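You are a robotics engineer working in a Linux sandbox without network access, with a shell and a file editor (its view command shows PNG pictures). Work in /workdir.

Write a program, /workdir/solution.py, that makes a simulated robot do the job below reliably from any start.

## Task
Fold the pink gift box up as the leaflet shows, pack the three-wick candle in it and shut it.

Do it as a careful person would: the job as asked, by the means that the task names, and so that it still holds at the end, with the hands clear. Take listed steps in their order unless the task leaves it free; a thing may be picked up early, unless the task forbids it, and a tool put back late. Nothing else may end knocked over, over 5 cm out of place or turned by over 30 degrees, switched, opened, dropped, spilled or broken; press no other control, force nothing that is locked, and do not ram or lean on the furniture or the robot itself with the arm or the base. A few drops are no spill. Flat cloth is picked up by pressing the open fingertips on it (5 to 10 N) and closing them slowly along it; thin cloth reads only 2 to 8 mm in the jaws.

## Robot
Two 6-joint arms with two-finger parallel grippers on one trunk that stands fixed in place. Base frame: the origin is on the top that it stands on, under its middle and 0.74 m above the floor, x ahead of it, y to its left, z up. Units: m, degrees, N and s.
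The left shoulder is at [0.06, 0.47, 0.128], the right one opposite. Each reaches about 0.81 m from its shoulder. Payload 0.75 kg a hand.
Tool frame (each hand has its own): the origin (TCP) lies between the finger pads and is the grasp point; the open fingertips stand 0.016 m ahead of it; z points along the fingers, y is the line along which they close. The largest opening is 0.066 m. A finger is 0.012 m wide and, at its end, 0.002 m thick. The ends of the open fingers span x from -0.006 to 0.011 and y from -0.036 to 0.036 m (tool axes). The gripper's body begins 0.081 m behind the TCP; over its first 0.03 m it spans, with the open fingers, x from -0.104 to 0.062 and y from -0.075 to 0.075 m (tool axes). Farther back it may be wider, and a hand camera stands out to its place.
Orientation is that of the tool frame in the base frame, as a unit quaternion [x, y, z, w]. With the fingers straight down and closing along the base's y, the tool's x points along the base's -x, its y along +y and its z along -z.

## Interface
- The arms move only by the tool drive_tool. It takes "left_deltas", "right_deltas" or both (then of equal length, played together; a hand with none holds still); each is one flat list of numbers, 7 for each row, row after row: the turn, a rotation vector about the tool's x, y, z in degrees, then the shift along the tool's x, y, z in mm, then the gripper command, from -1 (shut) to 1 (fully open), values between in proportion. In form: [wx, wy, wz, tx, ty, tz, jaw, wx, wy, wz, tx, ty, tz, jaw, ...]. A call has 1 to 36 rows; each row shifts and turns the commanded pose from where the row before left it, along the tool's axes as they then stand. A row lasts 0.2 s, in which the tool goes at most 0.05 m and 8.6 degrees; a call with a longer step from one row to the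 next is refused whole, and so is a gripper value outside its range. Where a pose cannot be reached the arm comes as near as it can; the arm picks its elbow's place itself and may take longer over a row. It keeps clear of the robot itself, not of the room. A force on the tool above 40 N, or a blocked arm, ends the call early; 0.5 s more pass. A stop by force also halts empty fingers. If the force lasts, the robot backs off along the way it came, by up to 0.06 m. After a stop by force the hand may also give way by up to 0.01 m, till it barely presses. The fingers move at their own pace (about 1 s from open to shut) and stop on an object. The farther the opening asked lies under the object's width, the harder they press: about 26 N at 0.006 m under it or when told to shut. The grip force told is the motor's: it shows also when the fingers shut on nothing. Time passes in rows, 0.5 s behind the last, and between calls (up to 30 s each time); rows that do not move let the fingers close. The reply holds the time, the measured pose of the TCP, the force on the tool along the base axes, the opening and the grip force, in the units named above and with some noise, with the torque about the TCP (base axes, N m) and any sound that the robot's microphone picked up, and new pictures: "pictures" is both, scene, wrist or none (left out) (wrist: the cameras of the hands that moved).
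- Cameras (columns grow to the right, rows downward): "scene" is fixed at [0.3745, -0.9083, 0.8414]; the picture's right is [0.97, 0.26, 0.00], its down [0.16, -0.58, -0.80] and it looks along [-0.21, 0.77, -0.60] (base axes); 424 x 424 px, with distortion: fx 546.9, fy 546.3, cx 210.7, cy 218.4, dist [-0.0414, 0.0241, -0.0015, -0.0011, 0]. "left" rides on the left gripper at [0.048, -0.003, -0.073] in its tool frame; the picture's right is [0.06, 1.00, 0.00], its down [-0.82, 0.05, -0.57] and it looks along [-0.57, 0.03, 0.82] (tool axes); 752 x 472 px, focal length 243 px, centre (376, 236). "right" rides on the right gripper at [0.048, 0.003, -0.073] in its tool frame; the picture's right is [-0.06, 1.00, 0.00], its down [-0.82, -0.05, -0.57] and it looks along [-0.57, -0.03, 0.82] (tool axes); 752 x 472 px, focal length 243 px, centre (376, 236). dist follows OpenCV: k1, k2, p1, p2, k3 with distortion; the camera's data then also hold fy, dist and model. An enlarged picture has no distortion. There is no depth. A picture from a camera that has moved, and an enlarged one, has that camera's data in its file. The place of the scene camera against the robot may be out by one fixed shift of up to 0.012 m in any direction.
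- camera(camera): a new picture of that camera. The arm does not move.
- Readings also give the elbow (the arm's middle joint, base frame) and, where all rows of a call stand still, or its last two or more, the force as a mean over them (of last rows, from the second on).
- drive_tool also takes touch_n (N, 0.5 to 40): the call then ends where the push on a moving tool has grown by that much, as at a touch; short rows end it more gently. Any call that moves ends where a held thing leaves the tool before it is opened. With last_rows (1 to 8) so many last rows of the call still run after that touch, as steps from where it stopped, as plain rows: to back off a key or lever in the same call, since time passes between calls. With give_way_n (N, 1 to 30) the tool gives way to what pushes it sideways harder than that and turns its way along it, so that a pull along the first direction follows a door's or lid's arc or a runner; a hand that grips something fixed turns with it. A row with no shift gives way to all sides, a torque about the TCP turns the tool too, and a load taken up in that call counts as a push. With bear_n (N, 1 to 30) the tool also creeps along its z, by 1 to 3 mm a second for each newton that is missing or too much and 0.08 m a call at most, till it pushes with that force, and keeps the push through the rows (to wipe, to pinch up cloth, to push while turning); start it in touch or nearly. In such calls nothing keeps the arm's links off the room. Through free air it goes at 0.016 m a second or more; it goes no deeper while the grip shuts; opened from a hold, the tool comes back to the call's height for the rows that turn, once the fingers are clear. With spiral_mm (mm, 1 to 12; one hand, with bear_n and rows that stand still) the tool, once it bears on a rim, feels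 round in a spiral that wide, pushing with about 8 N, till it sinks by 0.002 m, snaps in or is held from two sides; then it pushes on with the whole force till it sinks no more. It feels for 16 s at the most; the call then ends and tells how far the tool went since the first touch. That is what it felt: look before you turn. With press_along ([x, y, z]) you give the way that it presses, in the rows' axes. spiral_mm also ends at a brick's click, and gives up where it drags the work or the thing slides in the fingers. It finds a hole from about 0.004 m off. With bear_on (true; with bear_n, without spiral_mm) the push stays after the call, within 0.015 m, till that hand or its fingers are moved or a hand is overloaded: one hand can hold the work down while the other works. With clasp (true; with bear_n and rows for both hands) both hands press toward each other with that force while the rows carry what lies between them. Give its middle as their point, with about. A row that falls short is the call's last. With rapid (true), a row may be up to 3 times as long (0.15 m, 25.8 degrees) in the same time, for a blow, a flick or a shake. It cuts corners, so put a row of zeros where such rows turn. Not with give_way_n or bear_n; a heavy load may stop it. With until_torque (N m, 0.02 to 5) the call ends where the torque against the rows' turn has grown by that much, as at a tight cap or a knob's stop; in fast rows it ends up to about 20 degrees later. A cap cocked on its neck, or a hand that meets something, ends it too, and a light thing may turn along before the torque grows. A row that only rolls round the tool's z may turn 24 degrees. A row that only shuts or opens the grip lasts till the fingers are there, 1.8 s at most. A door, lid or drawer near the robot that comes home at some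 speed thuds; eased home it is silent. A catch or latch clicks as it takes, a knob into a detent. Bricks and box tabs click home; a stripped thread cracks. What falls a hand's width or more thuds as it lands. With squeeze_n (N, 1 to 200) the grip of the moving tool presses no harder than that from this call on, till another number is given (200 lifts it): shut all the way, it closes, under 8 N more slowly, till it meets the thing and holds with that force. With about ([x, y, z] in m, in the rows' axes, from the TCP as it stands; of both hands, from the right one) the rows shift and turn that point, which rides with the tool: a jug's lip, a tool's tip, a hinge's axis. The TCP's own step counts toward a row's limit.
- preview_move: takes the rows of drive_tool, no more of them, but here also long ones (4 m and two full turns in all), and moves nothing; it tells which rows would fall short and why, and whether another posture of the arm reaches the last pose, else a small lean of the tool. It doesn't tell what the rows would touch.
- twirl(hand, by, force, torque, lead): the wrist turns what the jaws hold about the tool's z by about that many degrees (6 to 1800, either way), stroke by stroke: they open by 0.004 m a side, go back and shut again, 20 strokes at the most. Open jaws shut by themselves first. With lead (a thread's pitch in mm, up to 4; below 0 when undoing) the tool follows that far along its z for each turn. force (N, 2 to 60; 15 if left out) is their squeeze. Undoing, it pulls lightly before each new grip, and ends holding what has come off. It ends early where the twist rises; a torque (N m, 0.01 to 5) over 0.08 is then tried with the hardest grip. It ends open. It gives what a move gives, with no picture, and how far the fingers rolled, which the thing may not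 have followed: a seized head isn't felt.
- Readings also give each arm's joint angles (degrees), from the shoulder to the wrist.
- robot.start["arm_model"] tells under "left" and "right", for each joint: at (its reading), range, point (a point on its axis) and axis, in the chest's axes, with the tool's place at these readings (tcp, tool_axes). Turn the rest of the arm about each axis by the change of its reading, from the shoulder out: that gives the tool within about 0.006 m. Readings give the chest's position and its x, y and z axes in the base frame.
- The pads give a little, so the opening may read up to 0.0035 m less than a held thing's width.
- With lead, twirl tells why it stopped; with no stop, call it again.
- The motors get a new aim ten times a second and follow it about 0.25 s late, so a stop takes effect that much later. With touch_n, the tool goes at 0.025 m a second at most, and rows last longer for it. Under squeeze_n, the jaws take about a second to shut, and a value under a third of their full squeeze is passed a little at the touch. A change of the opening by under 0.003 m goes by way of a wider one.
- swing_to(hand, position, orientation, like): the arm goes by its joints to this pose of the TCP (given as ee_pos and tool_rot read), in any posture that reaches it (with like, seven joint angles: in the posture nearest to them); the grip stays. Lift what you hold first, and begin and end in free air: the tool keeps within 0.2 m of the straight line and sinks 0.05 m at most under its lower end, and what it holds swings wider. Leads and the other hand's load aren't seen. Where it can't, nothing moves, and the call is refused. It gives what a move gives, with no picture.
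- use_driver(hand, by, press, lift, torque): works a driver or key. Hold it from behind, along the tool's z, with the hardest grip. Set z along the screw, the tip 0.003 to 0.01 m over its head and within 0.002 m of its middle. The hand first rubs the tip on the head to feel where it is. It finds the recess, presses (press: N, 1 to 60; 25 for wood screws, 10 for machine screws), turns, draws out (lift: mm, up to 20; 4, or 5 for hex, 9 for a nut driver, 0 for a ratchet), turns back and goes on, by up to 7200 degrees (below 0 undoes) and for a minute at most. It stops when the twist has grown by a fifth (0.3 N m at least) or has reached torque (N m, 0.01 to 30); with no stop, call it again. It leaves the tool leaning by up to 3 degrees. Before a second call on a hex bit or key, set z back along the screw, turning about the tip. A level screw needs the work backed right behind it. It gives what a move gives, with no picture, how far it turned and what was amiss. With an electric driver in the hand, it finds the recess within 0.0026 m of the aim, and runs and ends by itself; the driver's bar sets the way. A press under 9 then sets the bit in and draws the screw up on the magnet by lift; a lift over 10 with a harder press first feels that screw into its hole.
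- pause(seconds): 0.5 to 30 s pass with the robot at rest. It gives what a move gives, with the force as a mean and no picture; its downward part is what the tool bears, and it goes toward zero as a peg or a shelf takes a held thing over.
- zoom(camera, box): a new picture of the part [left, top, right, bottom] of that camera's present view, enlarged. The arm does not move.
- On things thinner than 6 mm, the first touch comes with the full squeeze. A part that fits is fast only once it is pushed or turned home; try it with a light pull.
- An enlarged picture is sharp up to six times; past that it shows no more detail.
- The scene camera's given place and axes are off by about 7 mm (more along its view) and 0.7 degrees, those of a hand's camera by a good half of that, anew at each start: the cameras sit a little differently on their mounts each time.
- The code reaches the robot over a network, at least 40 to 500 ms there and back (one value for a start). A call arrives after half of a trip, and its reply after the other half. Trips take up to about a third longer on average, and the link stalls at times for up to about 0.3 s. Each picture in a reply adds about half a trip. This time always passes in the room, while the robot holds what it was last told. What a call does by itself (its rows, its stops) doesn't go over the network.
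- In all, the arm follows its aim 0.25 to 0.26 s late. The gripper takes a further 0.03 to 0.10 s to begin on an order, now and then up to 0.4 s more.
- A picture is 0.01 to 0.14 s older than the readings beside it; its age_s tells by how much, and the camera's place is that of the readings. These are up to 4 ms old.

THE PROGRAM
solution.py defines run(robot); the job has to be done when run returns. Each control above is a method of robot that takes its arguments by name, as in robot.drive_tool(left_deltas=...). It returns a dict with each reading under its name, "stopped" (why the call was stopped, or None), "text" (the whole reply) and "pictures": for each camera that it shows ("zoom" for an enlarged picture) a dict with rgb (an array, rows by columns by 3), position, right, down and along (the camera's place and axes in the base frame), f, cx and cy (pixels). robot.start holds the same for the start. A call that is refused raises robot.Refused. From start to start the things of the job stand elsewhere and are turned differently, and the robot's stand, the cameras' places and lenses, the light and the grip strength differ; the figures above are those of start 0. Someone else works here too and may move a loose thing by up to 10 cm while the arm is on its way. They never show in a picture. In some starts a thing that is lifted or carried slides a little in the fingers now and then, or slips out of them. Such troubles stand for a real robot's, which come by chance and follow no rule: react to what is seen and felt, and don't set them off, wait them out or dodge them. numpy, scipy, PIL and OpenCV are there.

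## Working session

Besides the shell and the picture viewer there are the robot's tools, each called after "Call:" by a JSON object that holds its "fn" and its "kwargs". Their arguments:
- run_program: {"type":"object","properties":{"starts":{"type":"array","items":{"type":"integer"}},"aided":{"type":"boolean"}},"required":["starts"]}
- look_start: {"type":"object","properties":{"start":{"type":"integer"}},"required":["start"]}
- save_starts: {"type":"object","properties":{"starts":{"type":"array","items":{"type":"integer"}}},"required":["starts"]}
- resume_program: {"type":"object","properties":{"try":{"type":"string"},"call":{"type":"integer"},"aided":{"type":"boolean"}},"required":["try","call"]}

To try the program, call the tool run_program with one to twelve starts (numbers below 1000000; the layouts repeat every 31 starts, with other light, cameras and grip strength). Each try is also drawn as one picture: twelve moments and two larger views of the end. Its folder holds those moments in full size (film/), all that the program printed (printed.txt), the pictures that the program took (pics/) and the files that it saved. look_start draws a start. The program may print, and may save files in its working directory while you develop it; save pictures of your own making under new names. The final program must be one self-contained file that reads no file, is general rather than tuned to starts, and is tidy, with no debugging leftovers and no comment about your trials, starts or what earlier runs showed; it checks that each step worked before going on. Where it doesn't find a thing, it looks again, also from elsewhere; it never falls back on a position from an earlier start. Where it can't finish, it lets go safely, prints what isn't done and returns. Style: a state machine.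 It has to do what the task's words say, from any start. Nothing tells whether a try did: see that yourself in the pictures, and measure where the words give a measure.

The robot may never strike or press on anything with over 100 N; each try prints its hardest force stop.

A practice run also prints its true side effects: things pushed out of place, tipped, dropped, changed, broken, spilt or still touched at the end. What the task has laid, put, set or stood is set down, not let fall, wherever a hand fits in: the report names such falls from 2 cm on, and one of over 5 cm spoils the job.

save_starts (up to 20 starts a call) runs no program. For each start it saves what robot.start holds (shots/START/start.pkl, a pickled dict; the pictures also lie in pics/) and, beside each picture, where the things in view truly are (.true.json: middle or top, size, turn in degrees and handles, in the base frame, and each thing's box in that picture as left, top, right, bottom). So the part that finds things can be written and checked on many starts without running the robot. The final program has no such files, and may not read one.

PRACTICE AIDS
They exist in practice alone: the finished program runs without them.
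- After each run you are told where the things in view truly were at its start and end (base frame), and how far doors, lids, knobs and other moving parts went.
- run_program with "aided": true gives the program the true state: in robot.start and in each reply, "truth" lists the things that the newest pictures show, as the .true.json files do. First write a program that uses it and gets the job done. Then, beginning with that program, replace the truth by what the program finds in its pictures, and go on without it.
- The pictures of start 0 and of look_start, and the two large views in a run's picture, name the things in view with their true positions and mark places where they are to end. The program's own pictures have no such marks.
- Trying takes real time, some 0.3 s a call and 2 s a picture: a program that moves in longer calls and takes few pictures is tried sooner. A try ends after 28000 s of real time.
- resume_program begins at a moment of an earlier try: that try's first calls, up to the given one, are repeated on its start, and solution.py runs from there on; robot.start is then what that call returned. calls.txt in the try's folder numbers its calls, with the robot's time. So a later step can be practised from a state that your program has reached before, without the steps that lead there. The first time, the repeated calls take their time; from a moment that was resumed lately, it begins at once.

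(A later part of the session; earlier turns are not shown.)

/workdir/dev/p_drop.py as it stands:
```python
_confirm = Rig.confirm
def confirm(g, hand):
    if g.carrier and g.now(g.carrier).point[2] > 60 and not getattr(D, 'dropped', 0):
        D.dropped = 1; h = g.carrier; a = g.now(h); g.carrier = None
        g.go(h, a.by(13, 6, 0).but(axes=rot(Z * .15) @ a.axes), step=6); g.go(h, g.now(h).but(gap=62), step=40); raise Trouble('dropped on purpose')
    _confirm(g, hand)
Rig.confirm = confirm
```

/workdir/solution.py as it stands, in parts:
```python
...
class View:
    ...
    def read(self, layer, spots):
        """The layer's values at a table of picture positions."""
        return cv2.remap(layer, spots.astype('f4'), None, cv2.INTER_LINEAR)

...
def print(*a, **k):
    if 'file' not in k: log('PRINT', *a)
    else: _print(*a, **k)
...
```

```bash
cd /workdir; dev/mk2.sh; awk 'length>120' solution.py; python3 - <<'E'
import ast,re,collections
s=open('/workdir/solution.py').read(); t=ast.parse(s)
names=[n.name for n in ast.walk(t) if isinstance(n,(ast.FunctionDef,ast.ClassDef))]
for n in t.body:
    if isinstance(n,ast.Assign):
        for x in ast.walk(n.targets[0]):
            if isinstance(x,ast.Name): names.append(x.id)
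    if isinstance(n,(ast.Import,ast.ImportFrom)): names+=[a.asname or a.name for a in n.names]
print([n for n in set(names) if len(re.findall(r'\b'+n+r'\b',s))<2])
print(re.findall(r'.*(?:open\(|pickle|truth|TODO).*',s))
E
python3 -m pyflakes solution.py 2>&1 | head; wc solution.py; cat src/a_base.py src/b_box.py
```

```text
['__post_init__']
[]
python3.13: No module named pyflakes
 2031 11896 95151 solution.py
"""Folds the pink gift box, packs the three-wick candle in it and shuts it.

Lengths are in mm, angles in degrees (joint angles in radians), forces in N. The box frame has its origin under
the middle of the box's floor, u toward the front wall and v toward the left wall. Moves are written for the left
hand and mirrored for the right one.
"""
import re
from collections import Counter
from contextlib import contextmanager
from dataclasses import dataclass, replace
from itertools import chain

import cv2
import numpy as np
from scipy.optimize import least_squares
from scipy.spatial.transform import Rotation

LEFT, RIGHT = 'left', 'right'
HANDS = (LEFT, RIGHT)
SIDE = {LEFT: 1, RIGHT: -1}
OTHER = {LEFT: RIGHT, RIGHT: LEFT}
X, Y, Z = np.eye(3)
rad, deg, norm = np.radians, np.degrees, np.linalg.norm


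class Trouble(Exception):
    """A step did not go as it should."""


# ---------------------------------------------------------------------------------------------------- geometry

def sin(angle):
    return np.sin(rad(angle))


def cos(angle):
    return np.cos(rad(angle))


def vec(*parts):
    return np.array(parts, float)


def unit(vectors):
    return vectors / (norm(vectors, axis=-1, keepdims=True) + 1e-12)


def rot(vector):
    """The matrix of a rotation vector given in radians."""
    return cv2.Rodrigues(np.asarray(vector, float))[0]


def rotvec(matrix):
    return Rotation.from_matrix(matrix).as_rotvec()


def pose(axes=np.eye(3), origin=(0, 0, 0)):
    frame = np.eye(4)
    frame[:3, :3], frame[:3, 3] = axes, origin
    return frame


def place(x, y, turn):
    """A frame that lies on the table."""
    return pose(rot(Z * rad(turn)), (x, y, 0))


def heading(frame):
    return deg(np.arctan2(frame[1, 0], frame[0, 0]))


def inverse(frame):
    return pose(frame[:3, :3].T, -frame[:3, :3].T @ frame[:3, 3])


def carry(frame, points):
    return np.asarray(points, float) @ frame[:3, :3].T + frame[:3, 3]


def nudged(frame, step):
    """The frame shifted by step[:3] and turned about its own origin by step[3:] degrees."""
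    return pose(rot(rad(step[3:])) @ frame[:3, :3], frame[:3, 3] + step[:3])


def offset(frame, start):
    """The step by which start is nudged into frame."""
    return np.r_[frame[:3, 3] - start[:3, 3], deg(rotvec(frame[:3, :3] @ start[:3, :3].T))]


# --------------------------------------------------------------------------------------------------- arm model

SHOULDER = {hand: vec(60, 470 * SIDE[hand], 128) for hand in HANDS}
FLANGE = np.array([[0., 0, 1], [0, 1, 0], [-1, 0, 0]])
TIP = vec(4.5, 0, 16)
STIFFNESS = vec(43, 265, 227, 10.4, 37, 10.4)
FRICTION = rad([[-.2, -1.7, -.8, -.2, -.2, -.25], [.2, -.15, .3, .2, .3, .2]])


def forward(hand, q):
    """The tool's pose at these joint angles."""
    upper = rot(Z * q[0]) @ rot(Y * q[1])
    fore = upper @ rot(Y * (q[2] - np.pi / 2))
    wrist = fore @ rot(X * q[3]) @ rot(Y * q[4]) @ rot(X * q[5])
    return pose(wrist @ FLANGE, SHOULDER[hand] + upper @ (60, 0, 300) + fore[:, 0] * 300 + wrist[:, 0] * 200)


def postures(hand, tool):
    """The joint angles that reach a pose of the tool: with the wrist bent down, and with it bent up."""
    wrist = tool[:3, 3] - 200 * tool[:3, 2] - SHOULDER[hand]
    upper, crook = np.hypot(60, 300), np.arctan2(60, 300)
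    reach = min(norm(wrist), upper + 299.9)
    waist = np.arctan2(wrist[1], wrist[0])
    shoulder = (np.arctan2(norm(wrist[:2]), wrist[2]) - crook
                - np.arccos((upper ** 2 + reach ** 2 - 300 ** 2) / (2 * upper * reach)))
    elbow = np.pi + crook - np.arccos((upper ** 2 + 300 ** 2 - reach ** 2) / (2 * upper * 300))
    m = (rot(Z * waist) @ rot(Y * (shoulder + elbow - np.pi / 2))).T @ tool[:3, :3] @ FLANGE.T
    return [vec(waist, shoulder, elbow, np.arctan2(s * m[1, 0], -s * m[2, 0]),
                s * np.arccos(np.clip(m[0, 0], -1, 1)), np.arctan2(s * m[0, 1], s * m[0, 2])) for s in (1, -1)]


def nearest_posture(hand, tool, near):
    return min(postures(hand, tool), key=lambda q: abs(q - near).sum())


def jacobian(hand, q):
    """Motion of the fingertips (m, radians) for a radian of each joint."""
    tool = forward(hand, q)
    columns = []
    for step in np.eye(6) * 1e-5:
        change = (forward(hand, q + step) - tool) * 1e5
        spin = change[:3, :3] @ tool[:3, :3].T
        columns.append([*carry(change, TIP) / 1000, spin[2, 1], spin[0, 2], spin[1, 0]])
    return np.array(columns).T


# --------------------------------------------------------------------------------------------------- box model

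def box_panels():
    """For each panel: its parent, a point of its crease, the way it points from there and its outline, all flat."""
    def both_halves(half):
        return half + [(u, -v) for u, v in half[::-1]]

    panels = {
        'floor': (None, (0, 0), (1, 0), both_halves([(54, 88.3), (-54, 88.3)])),
        'front': ('floor', (54, 0), (1, 0), both_halves([(96, 2), (97.5, 6), (101, 9.5), (106, 11), (106, 85.3),
                                                         (54, 85.3)])),
        'back': ('floor', (-54, 0), (-1, 0), both_halves([(-54, 85.3), (-107, 85.3)])),
        'lid': ('back', (-107, 0), (-1, 0), both_halves([(-107, 77), (-211.7, 77)])),
        'tuck': ('lid', (-211.7, 0), (-1, 0), both_halves([(-211.7, 73.3), (-236, 73.3), (-244, 71.5),
                                                           (-251.5, 66.5), (-256, 60), (-258, 52)]))}
    ear = [(56.5, 85), (103.8, 85), (102.3, 109), (88.3, 134), (60, 134), (56.5, 130.5)]
    wing = [(-109.5, 77), (-110.5, 85), (-114, 92), (-120, 99), (-128, 106), (-140, 114), (-153, 121.3),
            (-189, 121.3), (-204.5, 77)]
    inner = [(50.5, 148.1), (48, 198), (38, 198), (38, 201), (18, 201), (18, 198)]
    for side, sign in SIDE.items():
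        for name, parent, crease, outline in (
                ('front ear', 'front', 85, ear),
                ('back ear', 'back', 85, [(-u, v) for u, v in ear[::-1]]),
                ('wing', 'lid', 77, wing),
                ('outer', 'floor', 88.3, [(55, 88.3), (55, 141.3), (-55, 141.3), (-55, 88.3)]),
                ('top', f'{side} outer', 141.3, [(50.5, 141.3), (50.5, 148.1), (-50.5, 148.1), (-50.5, 141.3)]),
                ('inner', f'{side} top', 148.1, inner + [(-u, v) for u, v in inner[::-1]])):
            panels[f'{side} {name}'] = (parent, (0, crease * sign), (0, sign),
                                        [(u, v * sign) for u, v in outline[::sign]])
    return panels


PANELS = box_panels()
NAMES = list(PANELS)
CREASES = NAMES[1:]
FLAT = dict.fromkeys(CREASES, 0.)
CREASE_POINT = np.array([(*point, 1.5) for _, point, _, _ in PANELS.values()])
CREASE_AXIS = np.array([(way[1], -way[0], 0.) for _, _, way, _ in PANELS.values()])
PARENT = [NAMES.index(parent or 'floor') for parent, *_ in PANELS.values()]
CANDLE = vec(125, 52, 34)


def folded(angles):
    """For each panel, the frame that takes its flat outline to its place in the box frame."""
    frames = [np.eye(4)]
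    for k, name in enumerate(CREASES, 1):
        turn = rot(CREASE_AXIS[k] * rad(angles[name]))
        frames.append(frames[PARENT[k]] @ pose(turn, CREASE_POINT[k] - turn @ CREASE_POINT[k]))
    return np.array(frames)


def panel_chart():
    """The number of the panel at each half millimetre of the flat blank; -1 beside it."""
    chart = np.full((1200, 1200), -1, 'i2')
    for k, (*_, outline) in enumerate(PANELS.values()):
        cv2.fillPoly(chart, [np.round(np.array(outline)[:, ::-1] * 2 + 600).astype('i4')], k)
    return chart


CHART = panel_chart()


def panel_at(points):
    index = np.clip(np.round(points[..., :2] * 2 + 600), 0, 1199).astype(int)
    return CHART[index[..., 0], index[..., 1]]


def along_outline(outline, spacing):
    """Evenly spread points of a counter-clockwise outline, and the outward normal at each."""
    points, normals = [], []
    for start, end in zip(np.array(outline, float), np.roll(outline, -1, 0)):
        count = max(1, round(norm(end - start) / spacing))
        points += [(*start + (end - start) * (k + .5) / count, 0) for k in range(count)]
        normals += [np.cross((*unit(end - start), 0), Z)] * count
    return np.array(points), np.array(normals)


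def rim_samples():
    """Points on all panels' rims: place, normal, panel, and the crease that they lie on (0 on a cut edge)."""
    samples = []
    for k, (*_, outline) in enumerate(PANELS.values()):
        points, normals = along_outline(outline, 4)
        beside = panel_at(points + .8 * normals)
        crease = [k if j == PARENT[k] else j if j > 0 and PARENT[j] == k else 0 for j in beside]
        samples.append((points, normals, np.full(len(points), k), crease))
    return [np.concatenate(column) for column in zip(*samples)]


def turned_by():
    """Table of which crease (column) moves which panel (row)."""
    table = np.eye(len(NAMES))
    for k in range(1, len(NAMES)):
        table[k] += table[PARENT[k]]
    return table[:, 1:]


RIM, RIM_NORMAL, RIM_PANEL, RIM_CREASE = rim_samples()
TURNED_BY = turned_by()
FACE = np.array([(u, v, 1.5) for u in range(-250, 110, 14) for v in range(-196, 200, 14)])
FACE = FACE[panel_at(FACE) >= 0]


@dataclass
class Box:
    """Where the box is, and how far each crease is folded."""
    frame: np.ndarray
    angles: dict

    def bent(self, angles):
        return Box(self.frame, {**self.angles, **angles})

    def panels(self):
        return self.frame @ folded(self.angles)

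    def face_points(self):
        return on_panels(self.panels()[panel_at(FACE)], FACE)


def apart(frame, other):
    """By about how much the box's walls stand elsewhere in one frame than in the other."""
    return norm(offset(frame, other) * (1, 1, 0, 0, 0, 2))


def on_panels(frames, points):
    return np.einsum('nij,nj->ni', frames[:, :3, :3], points) + frames[:, :3, 3]
```

```bash
cd /workdir; cat src/c_vision.py src/c_track.py
```

```text
# ------------------------------------------------------------------------------------------------------ vision

def ramp(value, low, high):
    return np.clip((value - low) / (high - low), 0, 1)


def given_camera(picture):
    left, _, right = np.linalg.svd(np.column_stack([picture['right'], picture['down'], picture['along']]))
    return pose(left @ right, np.array(picture['position']) * 1000)


class View:
    """A picture, sorted by colour, with its camera's place and how far that may be off (mm, degrees)."""

    def __init__(self, picture, camera, slack):
        self.camera, self.given, self.slack = camera, camera, np.repeat(slack, 3)
        self.focal, self.centre = picture['f'], vec(picture['cx'], picture['cy']) - .5
        self.rgb = cv2.GaussianBlur(picture['rgb'].astype('f4'), (0, 0), .6) + 4
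        red, green, blue = np.log(self.rgb).transpose(2, 0, 1)
        magenta, lit = red + blue - 2 * green, ramp(self.rgb[..., 0], 45, 65)
        self.pink = ramp(magenta, .1, .22) * ramp(red - green, .08, .16) * ramp(blue - green, -.55, -.45) * lit
        self.wood = ramp(-magenta, .04, .12) * ramp(green - blue, .2, .3) * ramp(red - green, .03, .1) * lit
        light = self.rgb[..., 1] / np.median(np.r_[self.rgb[..., 1][self.wood > .8], 140])
        white = ramp(blue - green, -.33, -.25) * ramp(-magenta, -.14, -.08) * ramp(green - red, -.22, -.16)
        self.wax, self.shaded_wax = white * ramp(light, .72, .92), white * ramp(light, .45, .6)
        self.clear = np.maximum(self.wood * ramp(self.rgb[..., 0], 90, 110), self.wax / 2)
        self.card = (self.pink * ramp(self.rgb[..., 0], 60, 150) - self.clear)[::2, ::2]
        dim = (self.rgb[..., 0] < 100) & (self.pink < .5)
        self.open = 1 - cv2.dilate(cv2.erode(dim.astype('f4'), np.ones((7, 7))), np.ones((11, 11)))

    def project(self, points):
        """Picture positions of points; far outside the picture for those behind the camera."""
        local = carry(inverse(self.camera), points)
        depth = local[..., 2:]
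        return np.where(depth > 10, local[..., :2] / np.maximum(depth, 10) * self.focal + self.centre, -999)

    def shows(self, spots):
        return ((spots > 4) & (spots < np.array(self.pink.shape[::-1]) - 5)).all(-1)

    def read(self, layer, spots):
        """The layer's values at a table of picture positions."""
        return cv2.remap(layer, spots.astype('f4'), None, cv2.INTER_LINEAR)

    def across(self, points, along, outward):
        """For points on an edge: picture position, the edge's normal there, and pixels along it for a mm's shift."""
        spots = self.project(points)
        normal = unit(self.project(points + .1 * along) - spots) @ [[0, -1], [1, 0]]
        normal *= np.sign(((self.project(points + .1 * outward) - spots) * normal).sum(1))[:, None]
        local = carry(inverse(self.camera), points)
        gain = np.c_[normal, -(normal * local[:, :2]).sum(1) / local[:, 2]] * self.focal / local[:, 2:]
        return spots, normal, gain @ self.camera[:3, :3].T

    def edges(self, inside, spots, normal, reach):
        """How far along each normal a patch of the layer inside ends in an edge, and how plain that edge is."""
        steps = np.arange(-reach - 3, reach + 3.1, .5)
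        lines = spots[:, None] + normal[:, None] * steps[:, None]
        colour, patch = self.read(self.rgb, lines), self.read(inside, lines)
        slope = norm(colour[:, 7:-3] - colour[:, 3:-7], axis=2)
        before, here, after = slope[:, :-2], slope[:, 1:-1], slope[:, 2:]
        plain = (ramp(here / (norm(colour[:, 2:-10], axis=2) + 1), .03, .14) * patch[:, 2:-10]
                 * (.7 + .3 * ramp(patch[:, 2:-10] - patch[:, 9:-3], 0, .5))
                 * (here >= np.maximum(before, after)) * (colour[:, 12:, 0] > 3))
        best = np.arange(len(spots)), (plain * np.exp(-(steps[6:-6] / reach) ** 2 / 2)).argmax(1)
        shift = (after - before)[best] / (8 * here - 4 * before - 4 * after + 1e-3)[best]
        return steps[6:-6][best[1]] + np.clip(shift, -.25, .25), plain[best]

    def pink_edges(self, spots, normal, reach):
        """The edges of the card along the normals, apart from those where a hand covers it."""
        miss, plain = self.edges(self.pink, spots, normal, reach)
        return miss, plain * self.read(self.open, (spots + normal * miss[:, None])[None])[0]


def seen_rims(box, view):
    """The points of the box's rims that the view should show: place, panel, and what View.across tells of them."""
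    frames = box.panels()
    eye = np.einsum('kji,kj->ki', frames[:, :3, :3], view.camera[:3, 3] - frames[:, :3, 3])
    fold = vec(180, *(box.angles[name] for name in CREASES))[RIM_CREASE]
    facing = unit(eye[RIM_PANEL] - RIM - 1.5 * Z)[:, 2]
    mitre = -np.sign(facing) * 1.5 * np.tan(rad(np.clip(fold, -100, 100)) / 2) * (RIM_CREASE > 0)
    flat = RIM + RIM_NORMAL * mitre[:, None] + np.outer(1.5 + 1.5 * np.sign(facing), Z)
    points = on_panels(frames[RIM_PANEL], flat)
    spots = view.project(points)
    index = np.flatnonzero((abs(fold) > 35) & (abs(facing) > .12) & view.shows(spots))
    local = (points[index] - frames[:, None, :3, 3]) @ frames[:, :3, :3]
    ray = eye[:, None] - local
    share = (1.5 - local[..., 2]) / np.where(ray[..., 2] == 0, 1e-9, ray[..., 2])
    hidden = (share > 0) & (share < 1) & (panel_at(local + ray * share[..., None]) == np.arange(len(NAMES))[:, None])
    index = index[~hidden.any(0)]
    axes = frames[RIM_PANEL[index], :3, :3]
    outward = np.einsum('nij,nj->ni', axes, RIM_NORMAL[index])
    return points[index], RIM_PANEL[index], *view.across(points[index], np.cross(axes[:, :, 2], outward), outward)


def robust_step(rows, misses, weights, reach, total, slack):
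    """The step that best makes up for the misses, outliers apart, with total + step held within slack of zero.

    Gives the step and the weight matrix of what the misses told about it.
    """
    step = np.zeros(len(slack))
    for width in (reach, reach / 2, reach / 3, reach / 4):
        weighed = rows.T * weights / (1 + ((misses - rows @ step) / max(width, .8)) ** 2)
        step = np.linalg.solve(weighed @ rows + np.diag(slack ** -2), weighed @ misses - total / slack ** 2)
    return step, weighed @ rows


def align(box, views, frame_slack, angle_slack, reaches):
    """Shifts the box, its creases and the cameras, each within its slack, until the rims lie on the edges seen.

    Gives the box, the number of rim points that fit, and the weight matrix of what the edges told.
    """
    slack = np.r_[frame_slack, [angle_slack.get(name, 1e-3) for name in CREASES], *(view.slack for view in views)]
    first = 6 + len(CREASES)
    total = np.zeros(len(slack))
    for view in views:
        view.camera = view.given
    for reach in reaches:
        rows, misses, weights = [np.zeros((0, len(slack)))], [[]], [[]]
        frames = box.panels()[1:]
        axes, pivots = np.einsum('kij,kj->ki', frames[:, :3, :3], CREASE_AXIS[1:]), on_panels(frames, CREASE_POINT[1:])
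        for k, view in enumerate(views):
            points, panel, spots, normal, gain = seen_rims(box, view)
            if not len(points):
                continue
            miss, plain = view.pink_edges(spots, normal, reach)
            row = np.zeros((len(points), len(slack)))
            row[:, :6] = np.c_[gain, rad(np.cross(points - box.frame[:3, 3], gain))]
            row[:, 6:first] = rad((np.cross(points[:, None] - pivots, gain[:, None]) * axes).sum(2)) * TURNED_BY[panel]
            row[:, first + 6 * k:first + 6 * k + 6] = -np.c_[gain, rad(np.cross(points - view.camera[:3, 3], gain))]
            spread = np.hypot(.6, .5 * norm(gain, axis=1))
            rows.append(row / spread[:, None])
            misses.append(miss / spread)
            weights.append(plain ** 2 / 4)
        rows, misses, weights = np.vstack(rows), np.concatenate(misses), np.concatenate(weights)
        step, told = robust_step(rows, misses, weights, reach, total, slack)
        total += step
        fitting = int(((abs(misses - rows @ step) < 1.2) & (weights > .05)).sum())
        box = Box(nudged(box.frame, step[:6]), {name: box.angles[name] + step[6 + k] for k, name in enumerate(CREASES)})
        for k, view in enumerate(views):
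            view.camera = nudged(view.camera, step[first + 6 * k:first + 6 * k + 6])
    return box, fitting, told


def places_around(frame, reach, step, turn, turn_step):
    """A grid of frames on the table round the given one."""
    shifts = np.arange(-(reach // step), reach // step + 1) * step
    grid = np.stack(np.meshgrid(frame[0, 3] + shifts, frame[1, 3] + shifts), -1).reshape(-1, 2)
    turns = heading(frame) + np.arange(-(turn // turn_step), turn // turn_step + 1) * turn_step
    frames = np.repeat([place(0, 0, angle) for angle in turns], len(grid), 0)
    frames[:, :2, 3] = np.tile(grid, (len(turns), 1))
    return frames


def best_place(frames, points, weights, views, layers):
    """Of many frames, the one that puts the weighted points on the highest values of the views' layers."""
    scores = []
    for batch in np.array_split(frames, len(frames) // 500 + 1):
        spread = points @ batch[:, :3, :3].transpose(0, 2, 1) + batch[:, None, :3, 3]
        scores.append(sum(view.read(layer, view.project(spread)) @ weights for view, layer in zip(views, layers)))
    return frames[np.concatenate(scores).argmax()]


def search_box(box, views, reach, turn):
    """Finds the box, with its creases as they are, within reach and turn of where it is taken to be."""
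    points = Box(np.eye(4), box.angles).face_points()
    layers = [cv2.GaussianBlur(view.pink - view.wood, (0, 0), 2) for view in views]
    frame = box.frame
    for grid, some in (((reach, 16, turn, 8), points[::4]), ((16, 4, 8, 2), points[::2])):
        frame = best_place(places_around(frame, *grid), some, np.ones(len(some)), views, layers)
    return Box(frame, box.angles)


def oblong(length, width, spacing):
    """Points and normals round an oblong whose length lies along v."""
    return along_outline(vec((1, -1), (1, 1), (-1, 1), (-1, -1)) * (width / 2, length / 2), spacing)


WAX_RIM, WAX_NORMAL = oblong(CANDLE[0] - 8, CANDLE[1] - 8, 4)


def search_candle(near, views, reach):
    """The likeliest frame of the candle's top, which is a white oblong with a dark border, at the height of near."""
    inside, border = oblong(105, 30, 15)[0], oblong(128, 55, 15)[0]
    points = np.vstack([inside, border]) + Z * near[2, 3]
    weights = np.r_[np.full(len(inside), 1 / len(inside)), np.full(len(border), -1 / len(border))]
    layers = [cv2.GaussianBlur(view.wax, (0, 0), 1.5) for view in views]
    frame = near
    for grid in ((reach, 8, 90, 10), (10, 2, 10, 2)):
        frame = best_place(places_around(frame, *grid), points, weights, views, layers)
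    return nudged(frame, np.r_[Z * near[2, 3], 0, 0, 0])


def align_candle(top, views, slack):
    """Fits the frame of the candle's top to the edges seen; None if too little of it shows."""
    total, slack = np.zeros(6), vec(*slack)
    for reach in (22, 14, 9, 6, 4, 3, 2):
        points, outward = carry(top, WAX_RIM), WAX_NORMAL @ top[:3, :3].T
        rows, misses, weights, shown = [], [], [], []
        for view in views:
            spots, normal, gain = view.across(points, np.cross(top[:3, 2], outward), outward)
            miss, plain = view.edges(view.shaded_wax, spots, normal, reach)
            inside, outside = view.read(view.rgb[..., 2], spots + normal * (miss[:, None] + [[[-2]], [[1.5]]]))
            spread = np.hypot(.6, norm(gain, axis=1))
            rows.append(np.c_[gain, rad(np.cross(points - top[:3, 3], gain))] / spread[:, None])
            misses.append(miss / spread)
            weights.append(plain ** 2 * (outside < .8 * inside))
            shown.append(view.shows(spots))
        rows, misses, weights = np.vstack(rows), np.concatenate(misses), np.concatenate(weights)
        step = robust_step(rows, misses, weights, reach, total, slack)[0]
        total += step
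        top = nudged(top, step)
    fits = ((abs(misses - rows @ step) < 1.5) & (weights > .3)).reshape(len(views), -1).any(0)
    ends, sides = abs(WAX_NORMAL[:, 1]) > .5, [(WAX_NORMAL[:, 0] * sign > .5) & np.any(shown, 0) for sign in (1, -1)]
    return top if fits[ends].sum() > 6 and all(fits[side].sum() > max(6, .35 * side.sum()) for side in sides) else None


def finger_rims():
    """Points on the outline of the open fingers' ends as the hand's camera sees it, the way it runs, and outward."""
    upper, lower = vec(9.28, 33, 15.38), vec(-.17, 32.37, 13.82)
    samples = [[vector * (1, sign, 1) for vector in (start + way * t, way, outward)]
               for sign in (1, -1)
               for start, way, outward, ts in ((upper, vec(.208, .414, -1), X, np.linspace(3, 24, 12)),
                                               (upper, lower - upper, vec(0, -1, 0), np.linspace(.25, .75, 6)),
                                               (lower, vec(-.335, .085, -1), -Y, np.linspace(3, 45, 14)))
               for t in ts]
    return np.array(samples).transpose(1, 0, 2)


def true_mount(pictures, given):
    """Where a hand's camera sits in the tool frame, from the open fingers in its pictures."""
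    bright = np.quantile([picture['rgb'] for picture in pictures], .8, axis=0)
    view = View({**pictures[0], 'rgb': bright}, given, (0, 0))
    light = np.log(view.rgb.mean(2))
    dark = ramp(cv2.dilate(light, np.ones((13, 13))) - light, .15, .35)
    points, along, outward = finger_rims()
    normal = view.across(points, along, outward)[1]
    shifts = np.mgrid[-12:13, -12:13, -12:13].reshape(3, -1).T
    spots = view.project(points - shifts[:, None])
    contrast = view.read(light, spots + 2.5 * normal) - view.read(light, spots - 2.5 * normal)
    step = np.r_[shifts[np.clip(contrast, 0, .6).sum(1).argmax()], 0., 0, 0]

    def misses(step):
        view.camera = nudged(given, step)
        return np.r_[((view.project(points) - targets) * normal).sum(1) * plain * 2, step / (3, 3, 3, .3, .3, .3)]

    for reach in (6, 4, 3, 2):
        view.camera = nudged(given, step)
        spots, normal, _ = view.across(points, along, outward)
        miss, plain = view.edges(dark, spots, normal, reach)
        targets = spots + normal * miss[:, None]
        step = least_squares(misses, step, loss='soft_l1').x
    if np.mean((abs(miss) < .7) & (plain > .5)) < .8:
        raise Trouble("the fingers are not plain in the hand's camera")
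    return nudged(given, step)


SIDE_STAGES = [(outer, top, inner) for outer in range(0, 91, 15) for top in (0, 22, 45, 68, 90)
               for inner in (0, 30, 60, 92) if inner < top + 40 and top < outer + 30]
GUESSES = {('front',): range(0, 111, 5), ('back',): range(0, 111, 4), ('lid',): range(-28, 93, 4),
           ('tuck',): range(-18, 130, 6),
           **{(f'{side} outer', f'{side} top', f'{side} inner'): SIDE_STAGES for side in HANDS},
           **{(f'{side} {flap}',): range(-42, 125, 6) for side in HANDS for flap in ('front ear', 'back ear', 'wing')}}


def silhouette(box, view):
    """Where the box should cover the picture, at half size."""
    mask = np.zeros(view.card.shape, 'u1')
    spots = view.project(on_panels(box.panels()[RIM_PANEL], RIM + 1.5 * Z))
    for k in range(len(NAMES)):
        outline = spots[(RIM_PANEL == k) & (spots[:, 0] != -999)]
        if len(outline):
            cv2.fillPoly(mask, [np.round(outline * 4).astype('i4')], 1, shift=3)
    return mask


def rim_evidence(box, views, reach=3):
    """For each panel, how many of its rim points are in plain sight, and how many of those lie on an edge."""
    shown, fitting = np.zeros((2, len(NAMES)))
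    for view in views:
        _, panel, spots, normal, gain = seen_rims(box, view)
        if len(spots):
            miss, plain = view.pink_edges(spots, normal, reach)
            width = np.hypot(1, .5 * norm(gain, axis=1)) * reach / 3
            shown += np.bincount(panel, view.read(view.open, spots[None])[0], len(NAMES))
            fitting += np.bincount(panel, plain * np.exp(-(miss / width) ** 2 / 2), len(NAMES))
    return shown, fitting


def merit(box, views, reach=3):
    """How well the box explains the views: by the card that it covers, and by the edges that its rims lie on."""
    shown, fitting = rim_evidence(box, views, reach)
    covered = sum(view.card[silhouette(box, view) > 0].sum()
                  * (2 * norm(view.camera[:3, 3] - box.frame[:3, 3]) / view.focal) ** 2 for view in views)
    return (fitting - .42 * shown).sum() + covered / 50


def agreement(box, views):
    """The share of the rims in sight that lie on edges, marked down where the table shows in place of card."""
    shown, fitting = rim_evidence(box, views)
    within = np.concatenate([view.card[cv2.erode(silhouette(box, view), np.ones((3, 3))) > 0] for view in views])
    return fitting.sum() / (shown.sum() + 15) - 6 * (within < -.75).sum() / ((abs(within) > .2).sum() + 1)


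def settle(box, views, slack, reaches=(9, 6, 4, 3, 2)):
    return align(box, views, (8, 8, 1.5, 1, 1, 3), slack, reaches)[0]


def scan(box, views, slack, creases, doubt):
    """The box with these creases at any other angles that explain the views better by more than the doubt."""
    def fitted(guess, loss):
        fit = settle(guess, views, {**slack, **dict.fromkeys(creases, 3)})
        return merit(fit, views) - loss, Box(fit.frame, box.angles).bent({name: fit.angles[name] for name in creases})

    guesses = sorted((box.bent(dict(zip(creases, np.atleast_1d(guess)))) for guess in GUESSES[creases]),
                     key=lambda guess: -merit(guess, views, 6))
    fits = [fitted(box, 0)] + [fitted(guess, doubt) for guess in guesses[:1 + len(creases)]]
    return max(fits, key=lambda fit: fit[0])[1]


def follow(box, views, worked_on, fixed):
    """Fits the box to the views; creases whose panels are not found near their places are tried at all angles."""
    slack = {name: 3 if name in worked_on else 1 for name in CREASES if name not in fixed}
    found = settle(box, views, slack, (14, 9, 6, 4, 3, 2))
    for creases in GUESSES:
        shown, fitting = np.array(rim_evidence(found, views)) @ TURNED_BY[:, CREASES.index(creases[0])]
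        if creases[0] in slack and (creases[0] in worked_on or fitting < .5 * shown - 10):
            doubt = (2 if creases[0] in worked_on else 14) + 6 * len(creases)
            box = scan(Box(found.frame, box.angles), views, slack, creases, doubt)
            found = settle(box, views, slack)
    return found


def track(starts, views, worked_on, fixed=()):
    """The box as the views show it, fitted from one start after another until all agrees; None if none will do."""
    fits = []
    for start in chain(starts, (search_box(start, views, 48, 16) for start in starts)):
        found = follow(start, views, worked_on, fixed)
        shown, fitting = rim_evidence(found, views)
        score = agreement(found, views)
        if score > .38:
            fits.append((merit(found, views), found))
        if score > .47 and (.4 * shown - fitting).max() < 15 and apart(found.frame, start.frame) < 15:
            break
    return max(fits, key=lambda fit: fit[0])[1] if fits else None
```

```bash
cd /workdir; rm -rf src_099; cp -r src src_099; cp solution.py sol_099.py
```

```text
(no output)
```

Call:
{"fn": "run_program", "kwargs": {"starts": [200,201,202,203,204,205,206,207,208,209,210,211], "aided": false}}

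```text
start 200: the program ran to its end; ended at 925 s after 437 calls; force stops 0; side effects: none; picture: runs/099_start200/film.png
truly, at the start (base frame, m): pink gift box middle [0.252, 0.057, 0.002], turned 97.0 degrees; three-wick candle middle [0.1, 0.235, 0.017], turned 116.0 degrees; pink gift box inside top [0.248, 0.056, 0.003], turned 97.0 degrees; pink gift box right inner wall middle [0.23, 0.23, 0.002], turned to 0.0 degrees (shut 90.0, open 0.0); pink gift box right wall top middle [0.234, 0.201, 0.002], turned to 0.0 degrees (shut 90.0, open 0.0); pink gift box right front ear middle [0.317, 0.174, 0.002], turned to -0.0 degrees (shut 90.0, open 0.0); pink gift box right outer wall middle [0.237, 0.171, 0.002], turned to -0.0 degrees (shut 90.0, open 0.0); pink gift box left inner wall middle [0.273, -0.116, 0.002], turned to 0.0 degrees (shut 90.0, open 0.0); pink gift box right back ear middle [0.16, 0.155, 0.002], turned to 0.0 degrees (shut 90.0, open 0.0); pink gift box front wall middle [0.331, 0.067, 0.002], turned to 0.0 degrees (shut 90.0, open 0.0)
truly, at the end (base frame, m): pink gift box middle [0.214, -0.005, 0.001], turned 89.0 degrees; pink gift box left wall top middle [0.211, -0.09, 0.054], turned to 90.6 degrees (shut 90.0, open 0.0); pink gift box right wall top middle [0.216, 0.08, 0.054], turned to 89.6 degrees (shut 90.0, open 0.0); pink gift box left front ear middle [0.242, -0.091, 0.027], turned to 89.5 degrees (shut 90.0, open 0.0); pink gift box left outer wall middle [0.211, -0.094, 0.028], turned to 89.5 degrees (shut 90.0, open 0.0); pink gift box left lid wing middle [0.212, -0.082, 0.033], turned to 88.8 degrees (shut 90.0, open 0.0); pink gift box left inner wall middle [0.212, -0.086, 0.028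], turned to 88.6 degrees (shut 90.0, open 0.0); pink gift box right outer wall middle [0.216, 0.083, 0.028], turned to 89.5 degrees (shut 90.0, open 0.0); pink gift box right front ear middle [0.247, 0.079, 0.027], turned to 89.5 degrees (shut 90.0, open 0.0); pink gift box right lid wing middle [0.215, 0.072, 0.033], turned to 88.8 degrees (shut 90.0, open 0.0); pink gift box right inner wall middle [0.216, 0.076, 0.028], turned to 89.6 degrees (shut 90.0, open 0.0); pink gift box lid middle [0.213, -0.005, 0.052], turned to 91.1 degrees (shut 90.0, open 0.0); pink gift box front wall middle [0.268, -0.006, 0.028], turned to 89.0 degrees (shut 90.0, open 0.0); pink gift box tuck flap middle [0.265, -0.006, 0.027], turned to 88.4 degrees (shut 90.0, open 0.0); pink gift box back wall middle [0.16, -0.004, 0.028], turned to 91.4 degrees (shut 90.0, open 0.0)
truly, parts that move: pink gift box right inner wall turns from 90 (shut) to 0 (open) degrees: 0 at the start, -0.1 to 101.4 on the way, 89.6 at the end; pink gift box right wall top turns from 90 (shut) to 0 (open) degrees: 0 at the start, 0 to 98.5 on the way, 89.6 at the end; pink gift box right front ear turns from 90 (shut) to 0 (open) degrees: -0 at the start, -1.5 to 165.7 on the way, 89.5 at the end; pink gift box right outer wall turns from 90 (shut) to 0 (open) degrees: -0 at the start, -0.3 to 90.5 on the way, 89.5 at the end; pink gift box left inner wall turns from 90 (shut) to 0 (open) degrees: 0 at the start, 0 to 104.9 on the way, 88.6 at the end; pink gift box right back ear turns from 90 (shut) to 0 (open) degrees: 0 at the start, -37.4 to 151.3 on the way, 89.5 at the end; pink gift box front wall turns from 90 (shut) to 0 (open) degrees: 0 at the start, 0 to 136.8 on the way, 89 at the end; pink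 gift box back wall turns from 90 (shut) to 0 (open) degrees: -0 at the start, -0.1 to 151.9 on the way, 91.4 at the end
The candle is packed and the box is shut.

start 201: the program ran to its end; ended at 930 s after 413 calls; force stops 0; side effects: none; picture: runs/099_start201/film.png
truly, at the start (base frame, m): pink gift box middle [0.185, -0.085, 0.002], turned 107.0 degrees; three-wick candle middle [0.236, 0.211, 0.017], turned -28.0 degrees; pink gift box left front ear middle [0.293, -0.165, 0.002], turned to -0.0 degrees (shut 90.0, open 0.0); pink gift box front wall middle [0.262, -0.061, 0.002], turned to 0.0 degrees (shut 90.0, open 0.0); pink gift box left outer wall middle [0.219, -0.195, 0.002], turned to -0.0 degrees (shut 90.0, open 0.0); pink gift box right front ear middle [0.229, 0.042, 0.002], turned to -0.0 degrees (shut 90.0, open 0.0); pink gift box left wall top middle [0.228, -0.223, 0.002], turned to 0.0 degrees (shut 90.0, open 0.0); pink gift box left inner wall middle [0.236, -0.251, 0.002], turned to 0.0 degrees (shut 90.0, open 0.0); pink gift box left back ear middle [0.141, -0.212, 0.002], turned to 0.0 degrees (shut 90.0, open 0.0); pink gift box right inner wall middle [0.134, 0.082, 0.002], turned to 0.0 degrees (shut 90.0, open 0.0); pink gift box right wall top middle [0.142, 0.054, 0.002], turned to 0.0 degrees (shut 90.0, open 0.0); pink gift box back wall middle [0.108, -0.108, 0.002], turned to -0.0 degrees (shut 90.0, open 0.0); pink gift box right outer wall middle [0.151, 0.025, 0.002], turned to -0.0 degrees (shut 90.0, open 0.0); pink gift box left lid wing middle [0.06, -0.224, 0.002], turned to 0.0 degrees (shut 90.0, open 0.0); pink gift box right back ear middle [0.077, -0.004, 0.002], turned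 to 0.0 degrees (shut 90.0, open 0.0); pink gift box lid middle [0.033, -0.132, 0.002], turned to -0.0 degrees (shut 90.0, open 0.0)
truly, at the end (base frame, m): pink gift box middle [0.218, -0.006, 0.001], turned 91.0 degrees; pink gift box left wall top middle [0.219, -0.092, 0.055], turned to 88.9 degrees (shut 90.0, open 0.0); pink gift box right wall top middle [0.217, 0.079, 0.054], turned to 89.6 degrees (shut 90.0, open 0.0); pink gift box left outer wall middle [0.219, -0.095, 0.028], turned to 89.5 degrees (shut 90.0, open 0.0); pink gift box left lid wing middle [0.219, -0.084, 0.033], turned to 88.8 degrees (shut 90.0, open 0.0); pink gift box left inner wall middle [0.219, -0.088, 0.029], turned to 90.3 degrees (shut 90.0, open 0.0); pink gift box right outer wall middle [0.217, 0.082, 0.028], turned to 89.5 degrees (shut 90.0, open 0.0); pink gift box right front ear middle [0.248, 0.079, 0.027], turned to 89.5 degrees (shut 90.0, open 0.0); pink gift box right lid wing middle [0.217, 0.071, 0.033], turned to 88.8 degrees (shut 90.0, open 0.0); pink gift box right inner wall middle [0.217, 0.075, 0.028], turned to 89.6 degrees (shut 90.0, open 0.0); pink gift box lid middle [0.218, -0.006, 0.052], turned to 91.2 degrees (shut 90.0, open 0.0); pink gift box front wall middle [0.272, -0.006, 0.028], turned to 89.0 degrees (shut 90.0, open 0.0); pink gift box tuck flap middle [0.269, -0.006, 0.027], turned to 88.3 degrees (shut 90.0, open 0.0); pink gift box back wall middle [0.164, -0.007, 0.028], turned to 91.4 degrees (shut 90.0, open 0.0)
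truly, parts that move: pink gift box left front ear turns from 90 (shut) to 0 (open) degrees: -0 at the start, -26.5 to 167.6 on the way, 89.5 at the end; pink gift box front wall turns from 90 (shut) to 0 (open) degrees: 0 at the start, 0 to 137.5 on the way, 89 at the end; pink gift box left outer wall turns from 90 (shut) to 0 (open) degrees: -0 at the start, -0.1 to 90.5 on the way, 89.5 at the end; pink gift box right front ear turns from 90 (shut) to 0 (open) degrees: -0 at the start, -2.2 to 164 on the way, 89.5 at the end; pink gift box left wall top turns from 90 (shut) to 0 (open) degrees: 0 at the start, 0 to 98.5 on the way, 88.9 at the end; pink gift box left inner wall turns from 90 (shut) to 0 (open) degrees: 0 at the start, 0 to 108.6 on the way, 90.3 at the end; pink gift box left back ear turns from 90 (shut) to 0 (open) degrees: 0 at the start, -39.7 to 157.9 on the way, 89.5 at the end; pink gift box right inner wall turns from 90 (shut) to 0 (open) degrees: 0 at the start, 0 to 104.9 on the way, 89.6 at the end
The candle is packed and the box is shut.

start 202: the program ran to its end; ended at 880 s after 417 calls; force stops 0; side effects: none; picture: runs/099_start202/film.png
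truly, at the start (base frame, m): pink gift box middle [0.121, -0.088, 0.002], turned 85.0 degrees; three-wick candle middle [0.193, 0.256, 0.017], turned 3.0 degrees; pink gift box inside top [0.117, -0.088, 0.003], turned 85.0 degrees; pink gift box front wall middle [0.201, -0.095, 0.002], turned to 0.0 degrees (shut 90.0, open 0.0); pink gift box left front ear middle [0.19, -0.203, 0.002], turned to -0.0 degrees (shut 90.0, open 0.0); pink gift box right front ear middle [0.21, 0.013, 0.002], turned to -0.0 degrees (shut 90.0, open 0.0); pink gift box left outer wall middle [0.111, -0.202, 0.002], turned to -0.0 degrees (shut 90.0, open 0.0); pink gift box left wall top middle [0.108, -0.232, 0.002], turned to 0.0 degrees (shut 90.0, open 0.0); pink gift box right inner wall middle [0.137, 0.085, 0.002], turned to 0.0 degrees (shut 90.0, open 0.0); pink gift box left inner wall middle [0.105, -0.261, 0.002], turned to 0.0 degrees (shut 90.0, open 0.0); pink gift box right wall top middle [0.134, 0.056, 0.002], turned to 0.0 degrees (shut 90.0, open 0.0); pink gift box right outer wall middle [0.132, 0.027, 0.002], turned to -0.0 degrees (shut 90.0, open 0.0); pink gift box back wall middle [0.041, -0.081, 0.002], turned to -0.0 degrees (shut 90.0, open 0.0); pink gift box left back ear middle [0.032, -0.189, 0.002], turned to 0.0 degrees (shut 90.0, open 0.0); pink gift box right back ear middle [0.052, 0.027, 0.002], turned to 0.0 degrees (shut 90.0, open 0.0); pink gift box lid middle [-0.038, -0.073, 0.002], turned to -0.0 degrees (shut 90.0, open 0.0)
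truly, at the end (base frame, m): pink gift box middle [0.215, -0.008, 0.001], turned 91.0 degrees; pink gift box left wall top middle [0.216, -0.093, 0.055], turned to 89.1 degrees (shut 90.0, open 0.0); pink gift box right wall top middle [0.213, 0.077, 0.054], turned to 91.1 degrees (shut 90.0, open 0.0); pink gift box left outer wall middle [0.216, -0.097, 0.028], turned to 89.5 degrees (shut 90.0, open 0.0); pink gift box left inner wall middle [0.216, -0.09, 0.029], turned to 90.2 degrees (shut 90.0, open 0.0); pink gift box left lid wing middle [0.216, -0.085, 0.033], turned to 91.5 degrees (shut 90.0, open 0.0); pink gift box right outer wall middle [0.213, 0.08, 0.028], turned to 89.5 degrees (shut 90.0, open 0.0); pink gift box right lid wing middle [0.213, 0.069, 0.033], turned to 88.8 degrees (shut 90.0, open 0.0); pink gift box right inner wall middle [0.213, 0.073, 0.028], turned to 88.1 degrees (shut 90.0, open 0.0); pink gift box lid middle [0.214, -0.008, 0.052], turned to 91.1 degrees (shut 90.0, open 0.0); pink gift box front wall middle [0.269, -0.008, 0.028], turned to 89.0 degrees (shut 90.0, open 0.0); pink gift box back wall middle [0.161, -0.009, 0.028], turned to 91.4 degrees (shut 90.0, open 0.0)
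truly, parts that move: pink gift box front wall turns from 90 (shut) to 0 (open) degrees: 0 at the start, -0.1 to 137.3 on the way, 89 at the end; pink gift box left front ear turns from 90 (shut) to 0 (open) degrees: -0 at the start, -26.1 to 168.1 on the way, 89.5 at the end; pink gift box right front ear turns from 90 (shut) to 0 (open) degrees: -0 at the start, -1.8 to 157.8 on the way, 89.5 at the end; pink gift box left outer wall turns from 90 (shut) to 0 (open) degrees: -0 at the start, -0.1 to 90.5 on the way, 89.5 at the end; pink gift box left wall top turns from 90 (shut) to 0 (open) degrees: 0 at the start, 0 to 98.4 on the way, 89.1 at the end; pink gift box right inner wall turns from 90 (shut) to 0 (open) degrees: 0 at the start, 0 to 109.1 on the way, 88.1 at the end; pink gift box left inner wall turns from 90 (shut) to 0 (open) degrees: 0 at the start, 0 to 109.5 on the way, 90.2 at the end; pink gift box right wall top turns from 90 (shut) to 0 (open) degrees: 0 at the start, 0 to 98.8 on the way, 91.1 at the end
The candle is packed and the box is shut.

start 203: the program ran to its end; ended at 1002 s after 423 calls; force stops 0; side effects: none; picture: runs/099_start203/film.png
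truly, at the start (base frame, m): pink gift box middle [0.159, 0.042, 0.002], turned 64.0 degrees; three-wick candle middle [0.202, 0.293, 0.019], turned -68.0 degrees; pink gift box inside top [0.155, 0.043, 0.003], turned 64.0 degrees; pink gift box front wall middle [0.231, 0.006, 0.002], turned to -0.0 degrees (shut 90.0, open 0.0); pink gift box right front ear middle [0.278, 0.104, 0.002], turned to -0.0 degrees (shut 90.0, open 0.0); pink gift box left front ear middle [0.183, -0.091, 0.002], turned to -0.0 degrees (shut 90.0, open 0.0); pink gift box right outer wall middle [0.21, 0.145, 0.002], turned to 0.0 degrees (shut 90.0, open 0.0); pink gift box right wall top middle [0.223, 0.172, 0.002], turned to -0.0 degrees (shut 90.0, open 0.0); pink gift box left outer wall middle [0.109, -0.062, 0.002], turned to -0.0 degrees (shut 90.0, open 0.0); pink gift box right inner wall middle [0.235, 0.198, 0.002], turned to -0.0 degrees (shut 90.0, open 0.0); pink gift box left wall top middle [0.095, -0.089, 0.002], turned to -0.0 degrees (shut 90.0, open 0.0); pink gift box back wall middle [0.087, 0.077, 0.002], turned to 0.0 degrees (shut 90.0, open 0.0); pink gift box right back ear middle [0.136, 0.174, 0.002], turned to 0.0 degrees (shut 90.0, open 0.0); pink gift box left inner wall middle [0.083, -0.115, 0.002], turned to -0.0 degrees (shut 90.0, open 0.0); pink gift box left back ear middle [0.04, -0.021, 0.002], turned to 0.0 degrees (shut 90.0, open 0.0); pink gift box lid middle [0.016, 0.112, 0.002], turned to 0.0 degrees (shut 90.0, open 0.0)
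truly, at the end (base frame, m): pink gift box middle [0.214, -0.004, 0.001], turned 87.0 degrees; pink gift box left wall top middle [0.21, -0.089, 0.054], turned to 89.6 degrees (shut 90.0, open 0.0); pink gift box right wall top middle [0.218, 0.081, 0.055], turned to 88.5 degrees (shut 90.0, open 0.0); pink gift box left outer wall middle [0.21, -0.092, 0.028], turned to 89.5 degrees (shut 90.0, open 0.0); pink gift box left lid wing middle [0.21, -0.081, 0.033], turned to 88.8 degrees (shut 90.0, open 0.0); pink gift box left inner wall middle [0.21, -0.085, 0.028], turned to 89.6 degrees (shut 90.0, open 0.0); pink gift box right outer wall middle [0.219, 0.085, 0.028], turned to 89.5 degrees (shut 90.0, open 0.0); pink gift box right lid wing middle [0.218, 0.073, 0.033], turned to 88.8 degrees (shut 90.0, open 0.0); pink gift box right inner wall middle [0.218, 0.077, 0.029], turned to 90.7 degrees (shut 90.0, open 0.0); pink gift box lid middle [0.214, -0.004, 0.052], turned to 91.1 degrees (shut 90.0, open 0.0); pink gift box front wall middle [0.269, -0.007, 0.028], turned to 89.0 degrees (shut 90.0, open 0.0); pink gift box tuck flap middle [0.266, -0.006, 0.027], turned to 88.4 degrees (shut 90.0, open 0.0); pink gift box back wall middle [0.161, -0.001, 0.028], turned to 91.4 degrees (shut 90.0, open 0.0)
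truly, parts that move: pink gift box front wall turns from 90 (shut) to 0 (open) degrees: -0 at the start, -0 to 137.7 on the way, 89 at the end; pink gift box right front ear turns from 90 (shut) to 0 (open) degrees: -0 at the start, -2 to 167 on the way, 89.5 at the end; pink gift box left front ear turns from 90 (shut) to 0 (open) degrees: -0 at the start, -25.8 to 163.4 on the way, 89.5 at the end; pink gift box right outer wall turns from 90 (shut) to 0 (open) degrees: 0 at the start, -0.6 to 90.5 on the way, 89.5 at the end; pink gift box right wall top turns from 90 (shut) to 0 (open) degrees: -0 at the start, -0.1 to 98.9 on the way, 88.5 at the end; pink gift box left outer wall turns from 90 (shut) to 0 (open) degrees: -0 at the start, -0.1 to 90.5 on the way, 89.5 at the end; pink gift box right inner wall turns from 90 (shut) to 0 (open) degrees: -0 at the start, -0 to 109.6 on the way, 90.7 at the end; pink gift box left wall top turns from 90 (shut) to 0 (open) degrees: -0 at the start, -0 to 98.5 on the way, 89.6 at the end
The candle is packed and the box is shut.

start 204: the program ran to its end; ended at 886 s after 422 calls; force stops 0; side effects: none; picture: runs/099_start204/film.png
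truly, at the start (base frame, m): pink gift box middle [0.168, 0.048, 0.002], turned 125.0 degrees; three-wick candle middle [0.071, 0.275, 0.019], turned 89.0 degrees; pink gift box inside top [0.165, 0.046, 0.003], turned 125.0 degrees; pink gift box left front ear middle [0.296, 0.005, 0.002], turned to 0.0 degrees (shut 90.0, open 0.0); pink gift box left outer wall middle [0.235, -0.046, 0.002], turned to -0.0 degrees (shut 90.0, open 0.0); pink gift box left wall top middle [0.252, -0.07, 0.002], turned to -0.0 degrees (shut 90.0, open 0.0); pink gift box left inner wall middle [0.269, -0.094, 0.002], turned to -0.0 degrees (shut 90.0, open 0.0); pink gift box front wall middle [0.233, 0.094, 0.002], turned to 0.0 degrees (shut 90.0, open 0.0); pink gift box left back ear middle [0.167, -0.086, 0.002], turned to -0.0 degrees (shut 90.0, open 0.0); pink gift box back wall middle [0.102, 0.001, 0.002], turned to -0.0 degrees (shut 90.0, open 0.0); pink gift box left lid wing middle [0.093, -0.124, 0.002], turned to -0.0 degrees (shut 90.0, open 0.0); pink gift box right outer wall middle [0.101, 0.142, 0.002], turned to 0.0 degrees (shut 90.0, open 0.0); pink gift box lid middle [0.038, -0.045, 0.002], turned to -0.0 degrees (shut 90.0, open 0.0); pink gift box right wall top middle [0.084, 0.166, 0.002], turned to -0.0 degrees (shut 90.0, open 0.0); pink gift box right back ear middle [0.041, 0.09, 0.002], turned to -0.0 degrees (shut 90.0, open 0.0); pink gift box right inner wall middle [0.067, 0.19, 0.002], turned to -0.0 degrees (shut 90.0, open 0.0)
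truly, at the end (base frame, m): pink gift box left wall top middle [0.215, -0.089, 0.055], turned to 87.8 degrees (shut 90.0, open 0.0); pink gift box right wall top middle [0.215, 0.082, 0.054], turned to 89.6 degrees (shut 90.0, open 0.0); pink gift box left front ear middle [0.246, -0.089, 0.027], turned to 89.5 degrees (shut 90.0, open 0.0); pink gift box left outer wall middle [0.215, -0.092, 0.028], turned to 89.5 degrees (shut 90.0, open 0.0); pink gift box left lid wing middle [0.215, -0.081, 0.033], turned to 88.8 degrees (shut 90.0, open 0.0); pink gift box left inner wall middle [0.215, -0.085, 0.029], turned to 91.4 degrees (shut 90.0, open 0.0); pink gift box right outer wall middle [0.215, 0.085, 0.028], turned to 89.5 degrees (shut 90.0, open 0.0); pink gift box right inner wall middle [0.215, 0.078, 0.028], turned to 89.6 degrees (shut 90.0, open 0.0); pink gift box lid middle [0.215, -0.004, 0.052], turned to 91.1 degrees (shut 90.0, open 0.0); pink gift box front wall middle [0.269, -0.004, 0.028], turned to 89.0 degrees (shut 90.0, open 0.0); pink gift box tuck flap middle [0.266, -0.004, 0.027], turned to 88.4 degrees (shut 90.0, open 0.0); pink gift box back wall middle [0.162, -0.004, 0.028], turned to 91.4 degrees (shut 90.0, open 0.0)
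truly, parts that move: pink gift box left front ear turns from 90 (shut) to 0 (open) degrees: 0 at the start, -26.1 to 165.2 on the way, 89.5 at the end; pink gift box left outer wall turns from 90 (shut) to 0 (open) degrees: -0 at the start, -0.1 to 90.5 on the way, 89.5 at the end; pink gift box left wall top turns from 90 (shut) to 0 (open) degrees: -0 at the start, -0 to 98.7 on the way, 87.8 at the end; pink gift box left inner wall turns from 90 (shut) to 0 (open) degrees: -0 at the start, -0 to 107.4 on the way, 91.4 at the end; pink gift box front wall turns from 90 (shut) to 0 (open) degrees: 0 at the start, 0 to 138.1 on the way, 89 at the end; pink gift box left back ear turns from 90 (shut) to 0 (open) degrees: -0 at the start, -35 to 158.5 on the way, 89.5 at the end; pink gift box back wall turns from 90 (shut) to 0 (open) degrees: -0 at the start, -0.1 to 152.1 on the way, 91.4 at the end; pink gift box left lid wing turns from 90 (shut) to 0 (open) degrees: -0 at the start, -0 to 164.6 on the way, 88.8 at the end
The candle is packed and the box is shut.

start 205: the program ran to its end; ended at 916 s after 439 calls; force stops 0; side effects: none; picture: runs/099_start205/film.png
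truly, at the start (base frame, m): pink gift box middle [0.162, -0.087, 0.002], turned 67.0 degrees; three-wick candle middle [0.104, 0.29, 0.017], turned 36.0 degrees; pink gift box inside top [0.159, -0.086, 0.003], turned 67.0 degrees; pink gift box front wall middle [0.236, -0.118, 0.002], turned to 0.0 degrees (shut 90.0, open 0.0); pink gift box right front ear middle [0.277, -0.018, 0.002], turned to -0.0 degrees (shut 90.0, open 0.0); pink gift box left front ear middle [0.194, -0.218, 0.002], turned to -0.0 degrees (shut 90.0, open 0.0); pink gift box right inner wall middle [0.229, 0.073, 0.002], turned to 0.0 degrees (shut 90.0, open 0.0); pink gift box right outer wall middle [0.207, 0.019, 0.002], turned to -0.0 degrees (shut 90.0, open 0.0); pink gift box right wall top middle [0.218, 0.046, 0.002], turned to 0.0 degrees (shut 90.0, open 0.0); pink gift box left outer wall middle [0.118, -0.194, 0.002], turned to -0.0 degrees (shut 90.0, open 0.0); pink gift box left wall top middle [0.107, -0.221, 0.002], turned to 0.0 degrees (shut 90.0, open 0.0); pink gift box back wall middle [0.088, -0.056, 0.002], turned to -0.0 degrees (shut 90.0, open 0.0); pink gift box right back ear middle [0.131, 0.043, 0.002], turned to 0.0 degrees (shut 90.0, open 0.0); pink gift box left inner wall middle [0.095, -0.248, 0.002], turned to 0.0 degrees (shut 90.0, open 0.0); pink gift box left back ear middle [0.048, -0.157, 0.002], turned to 0.0 degrees (shut 90.0, open 0.0); pink gift box lid middle [0.015, -0.026, 0.002], turned to -0.0 degrees (shut 90.0, open 0.0)
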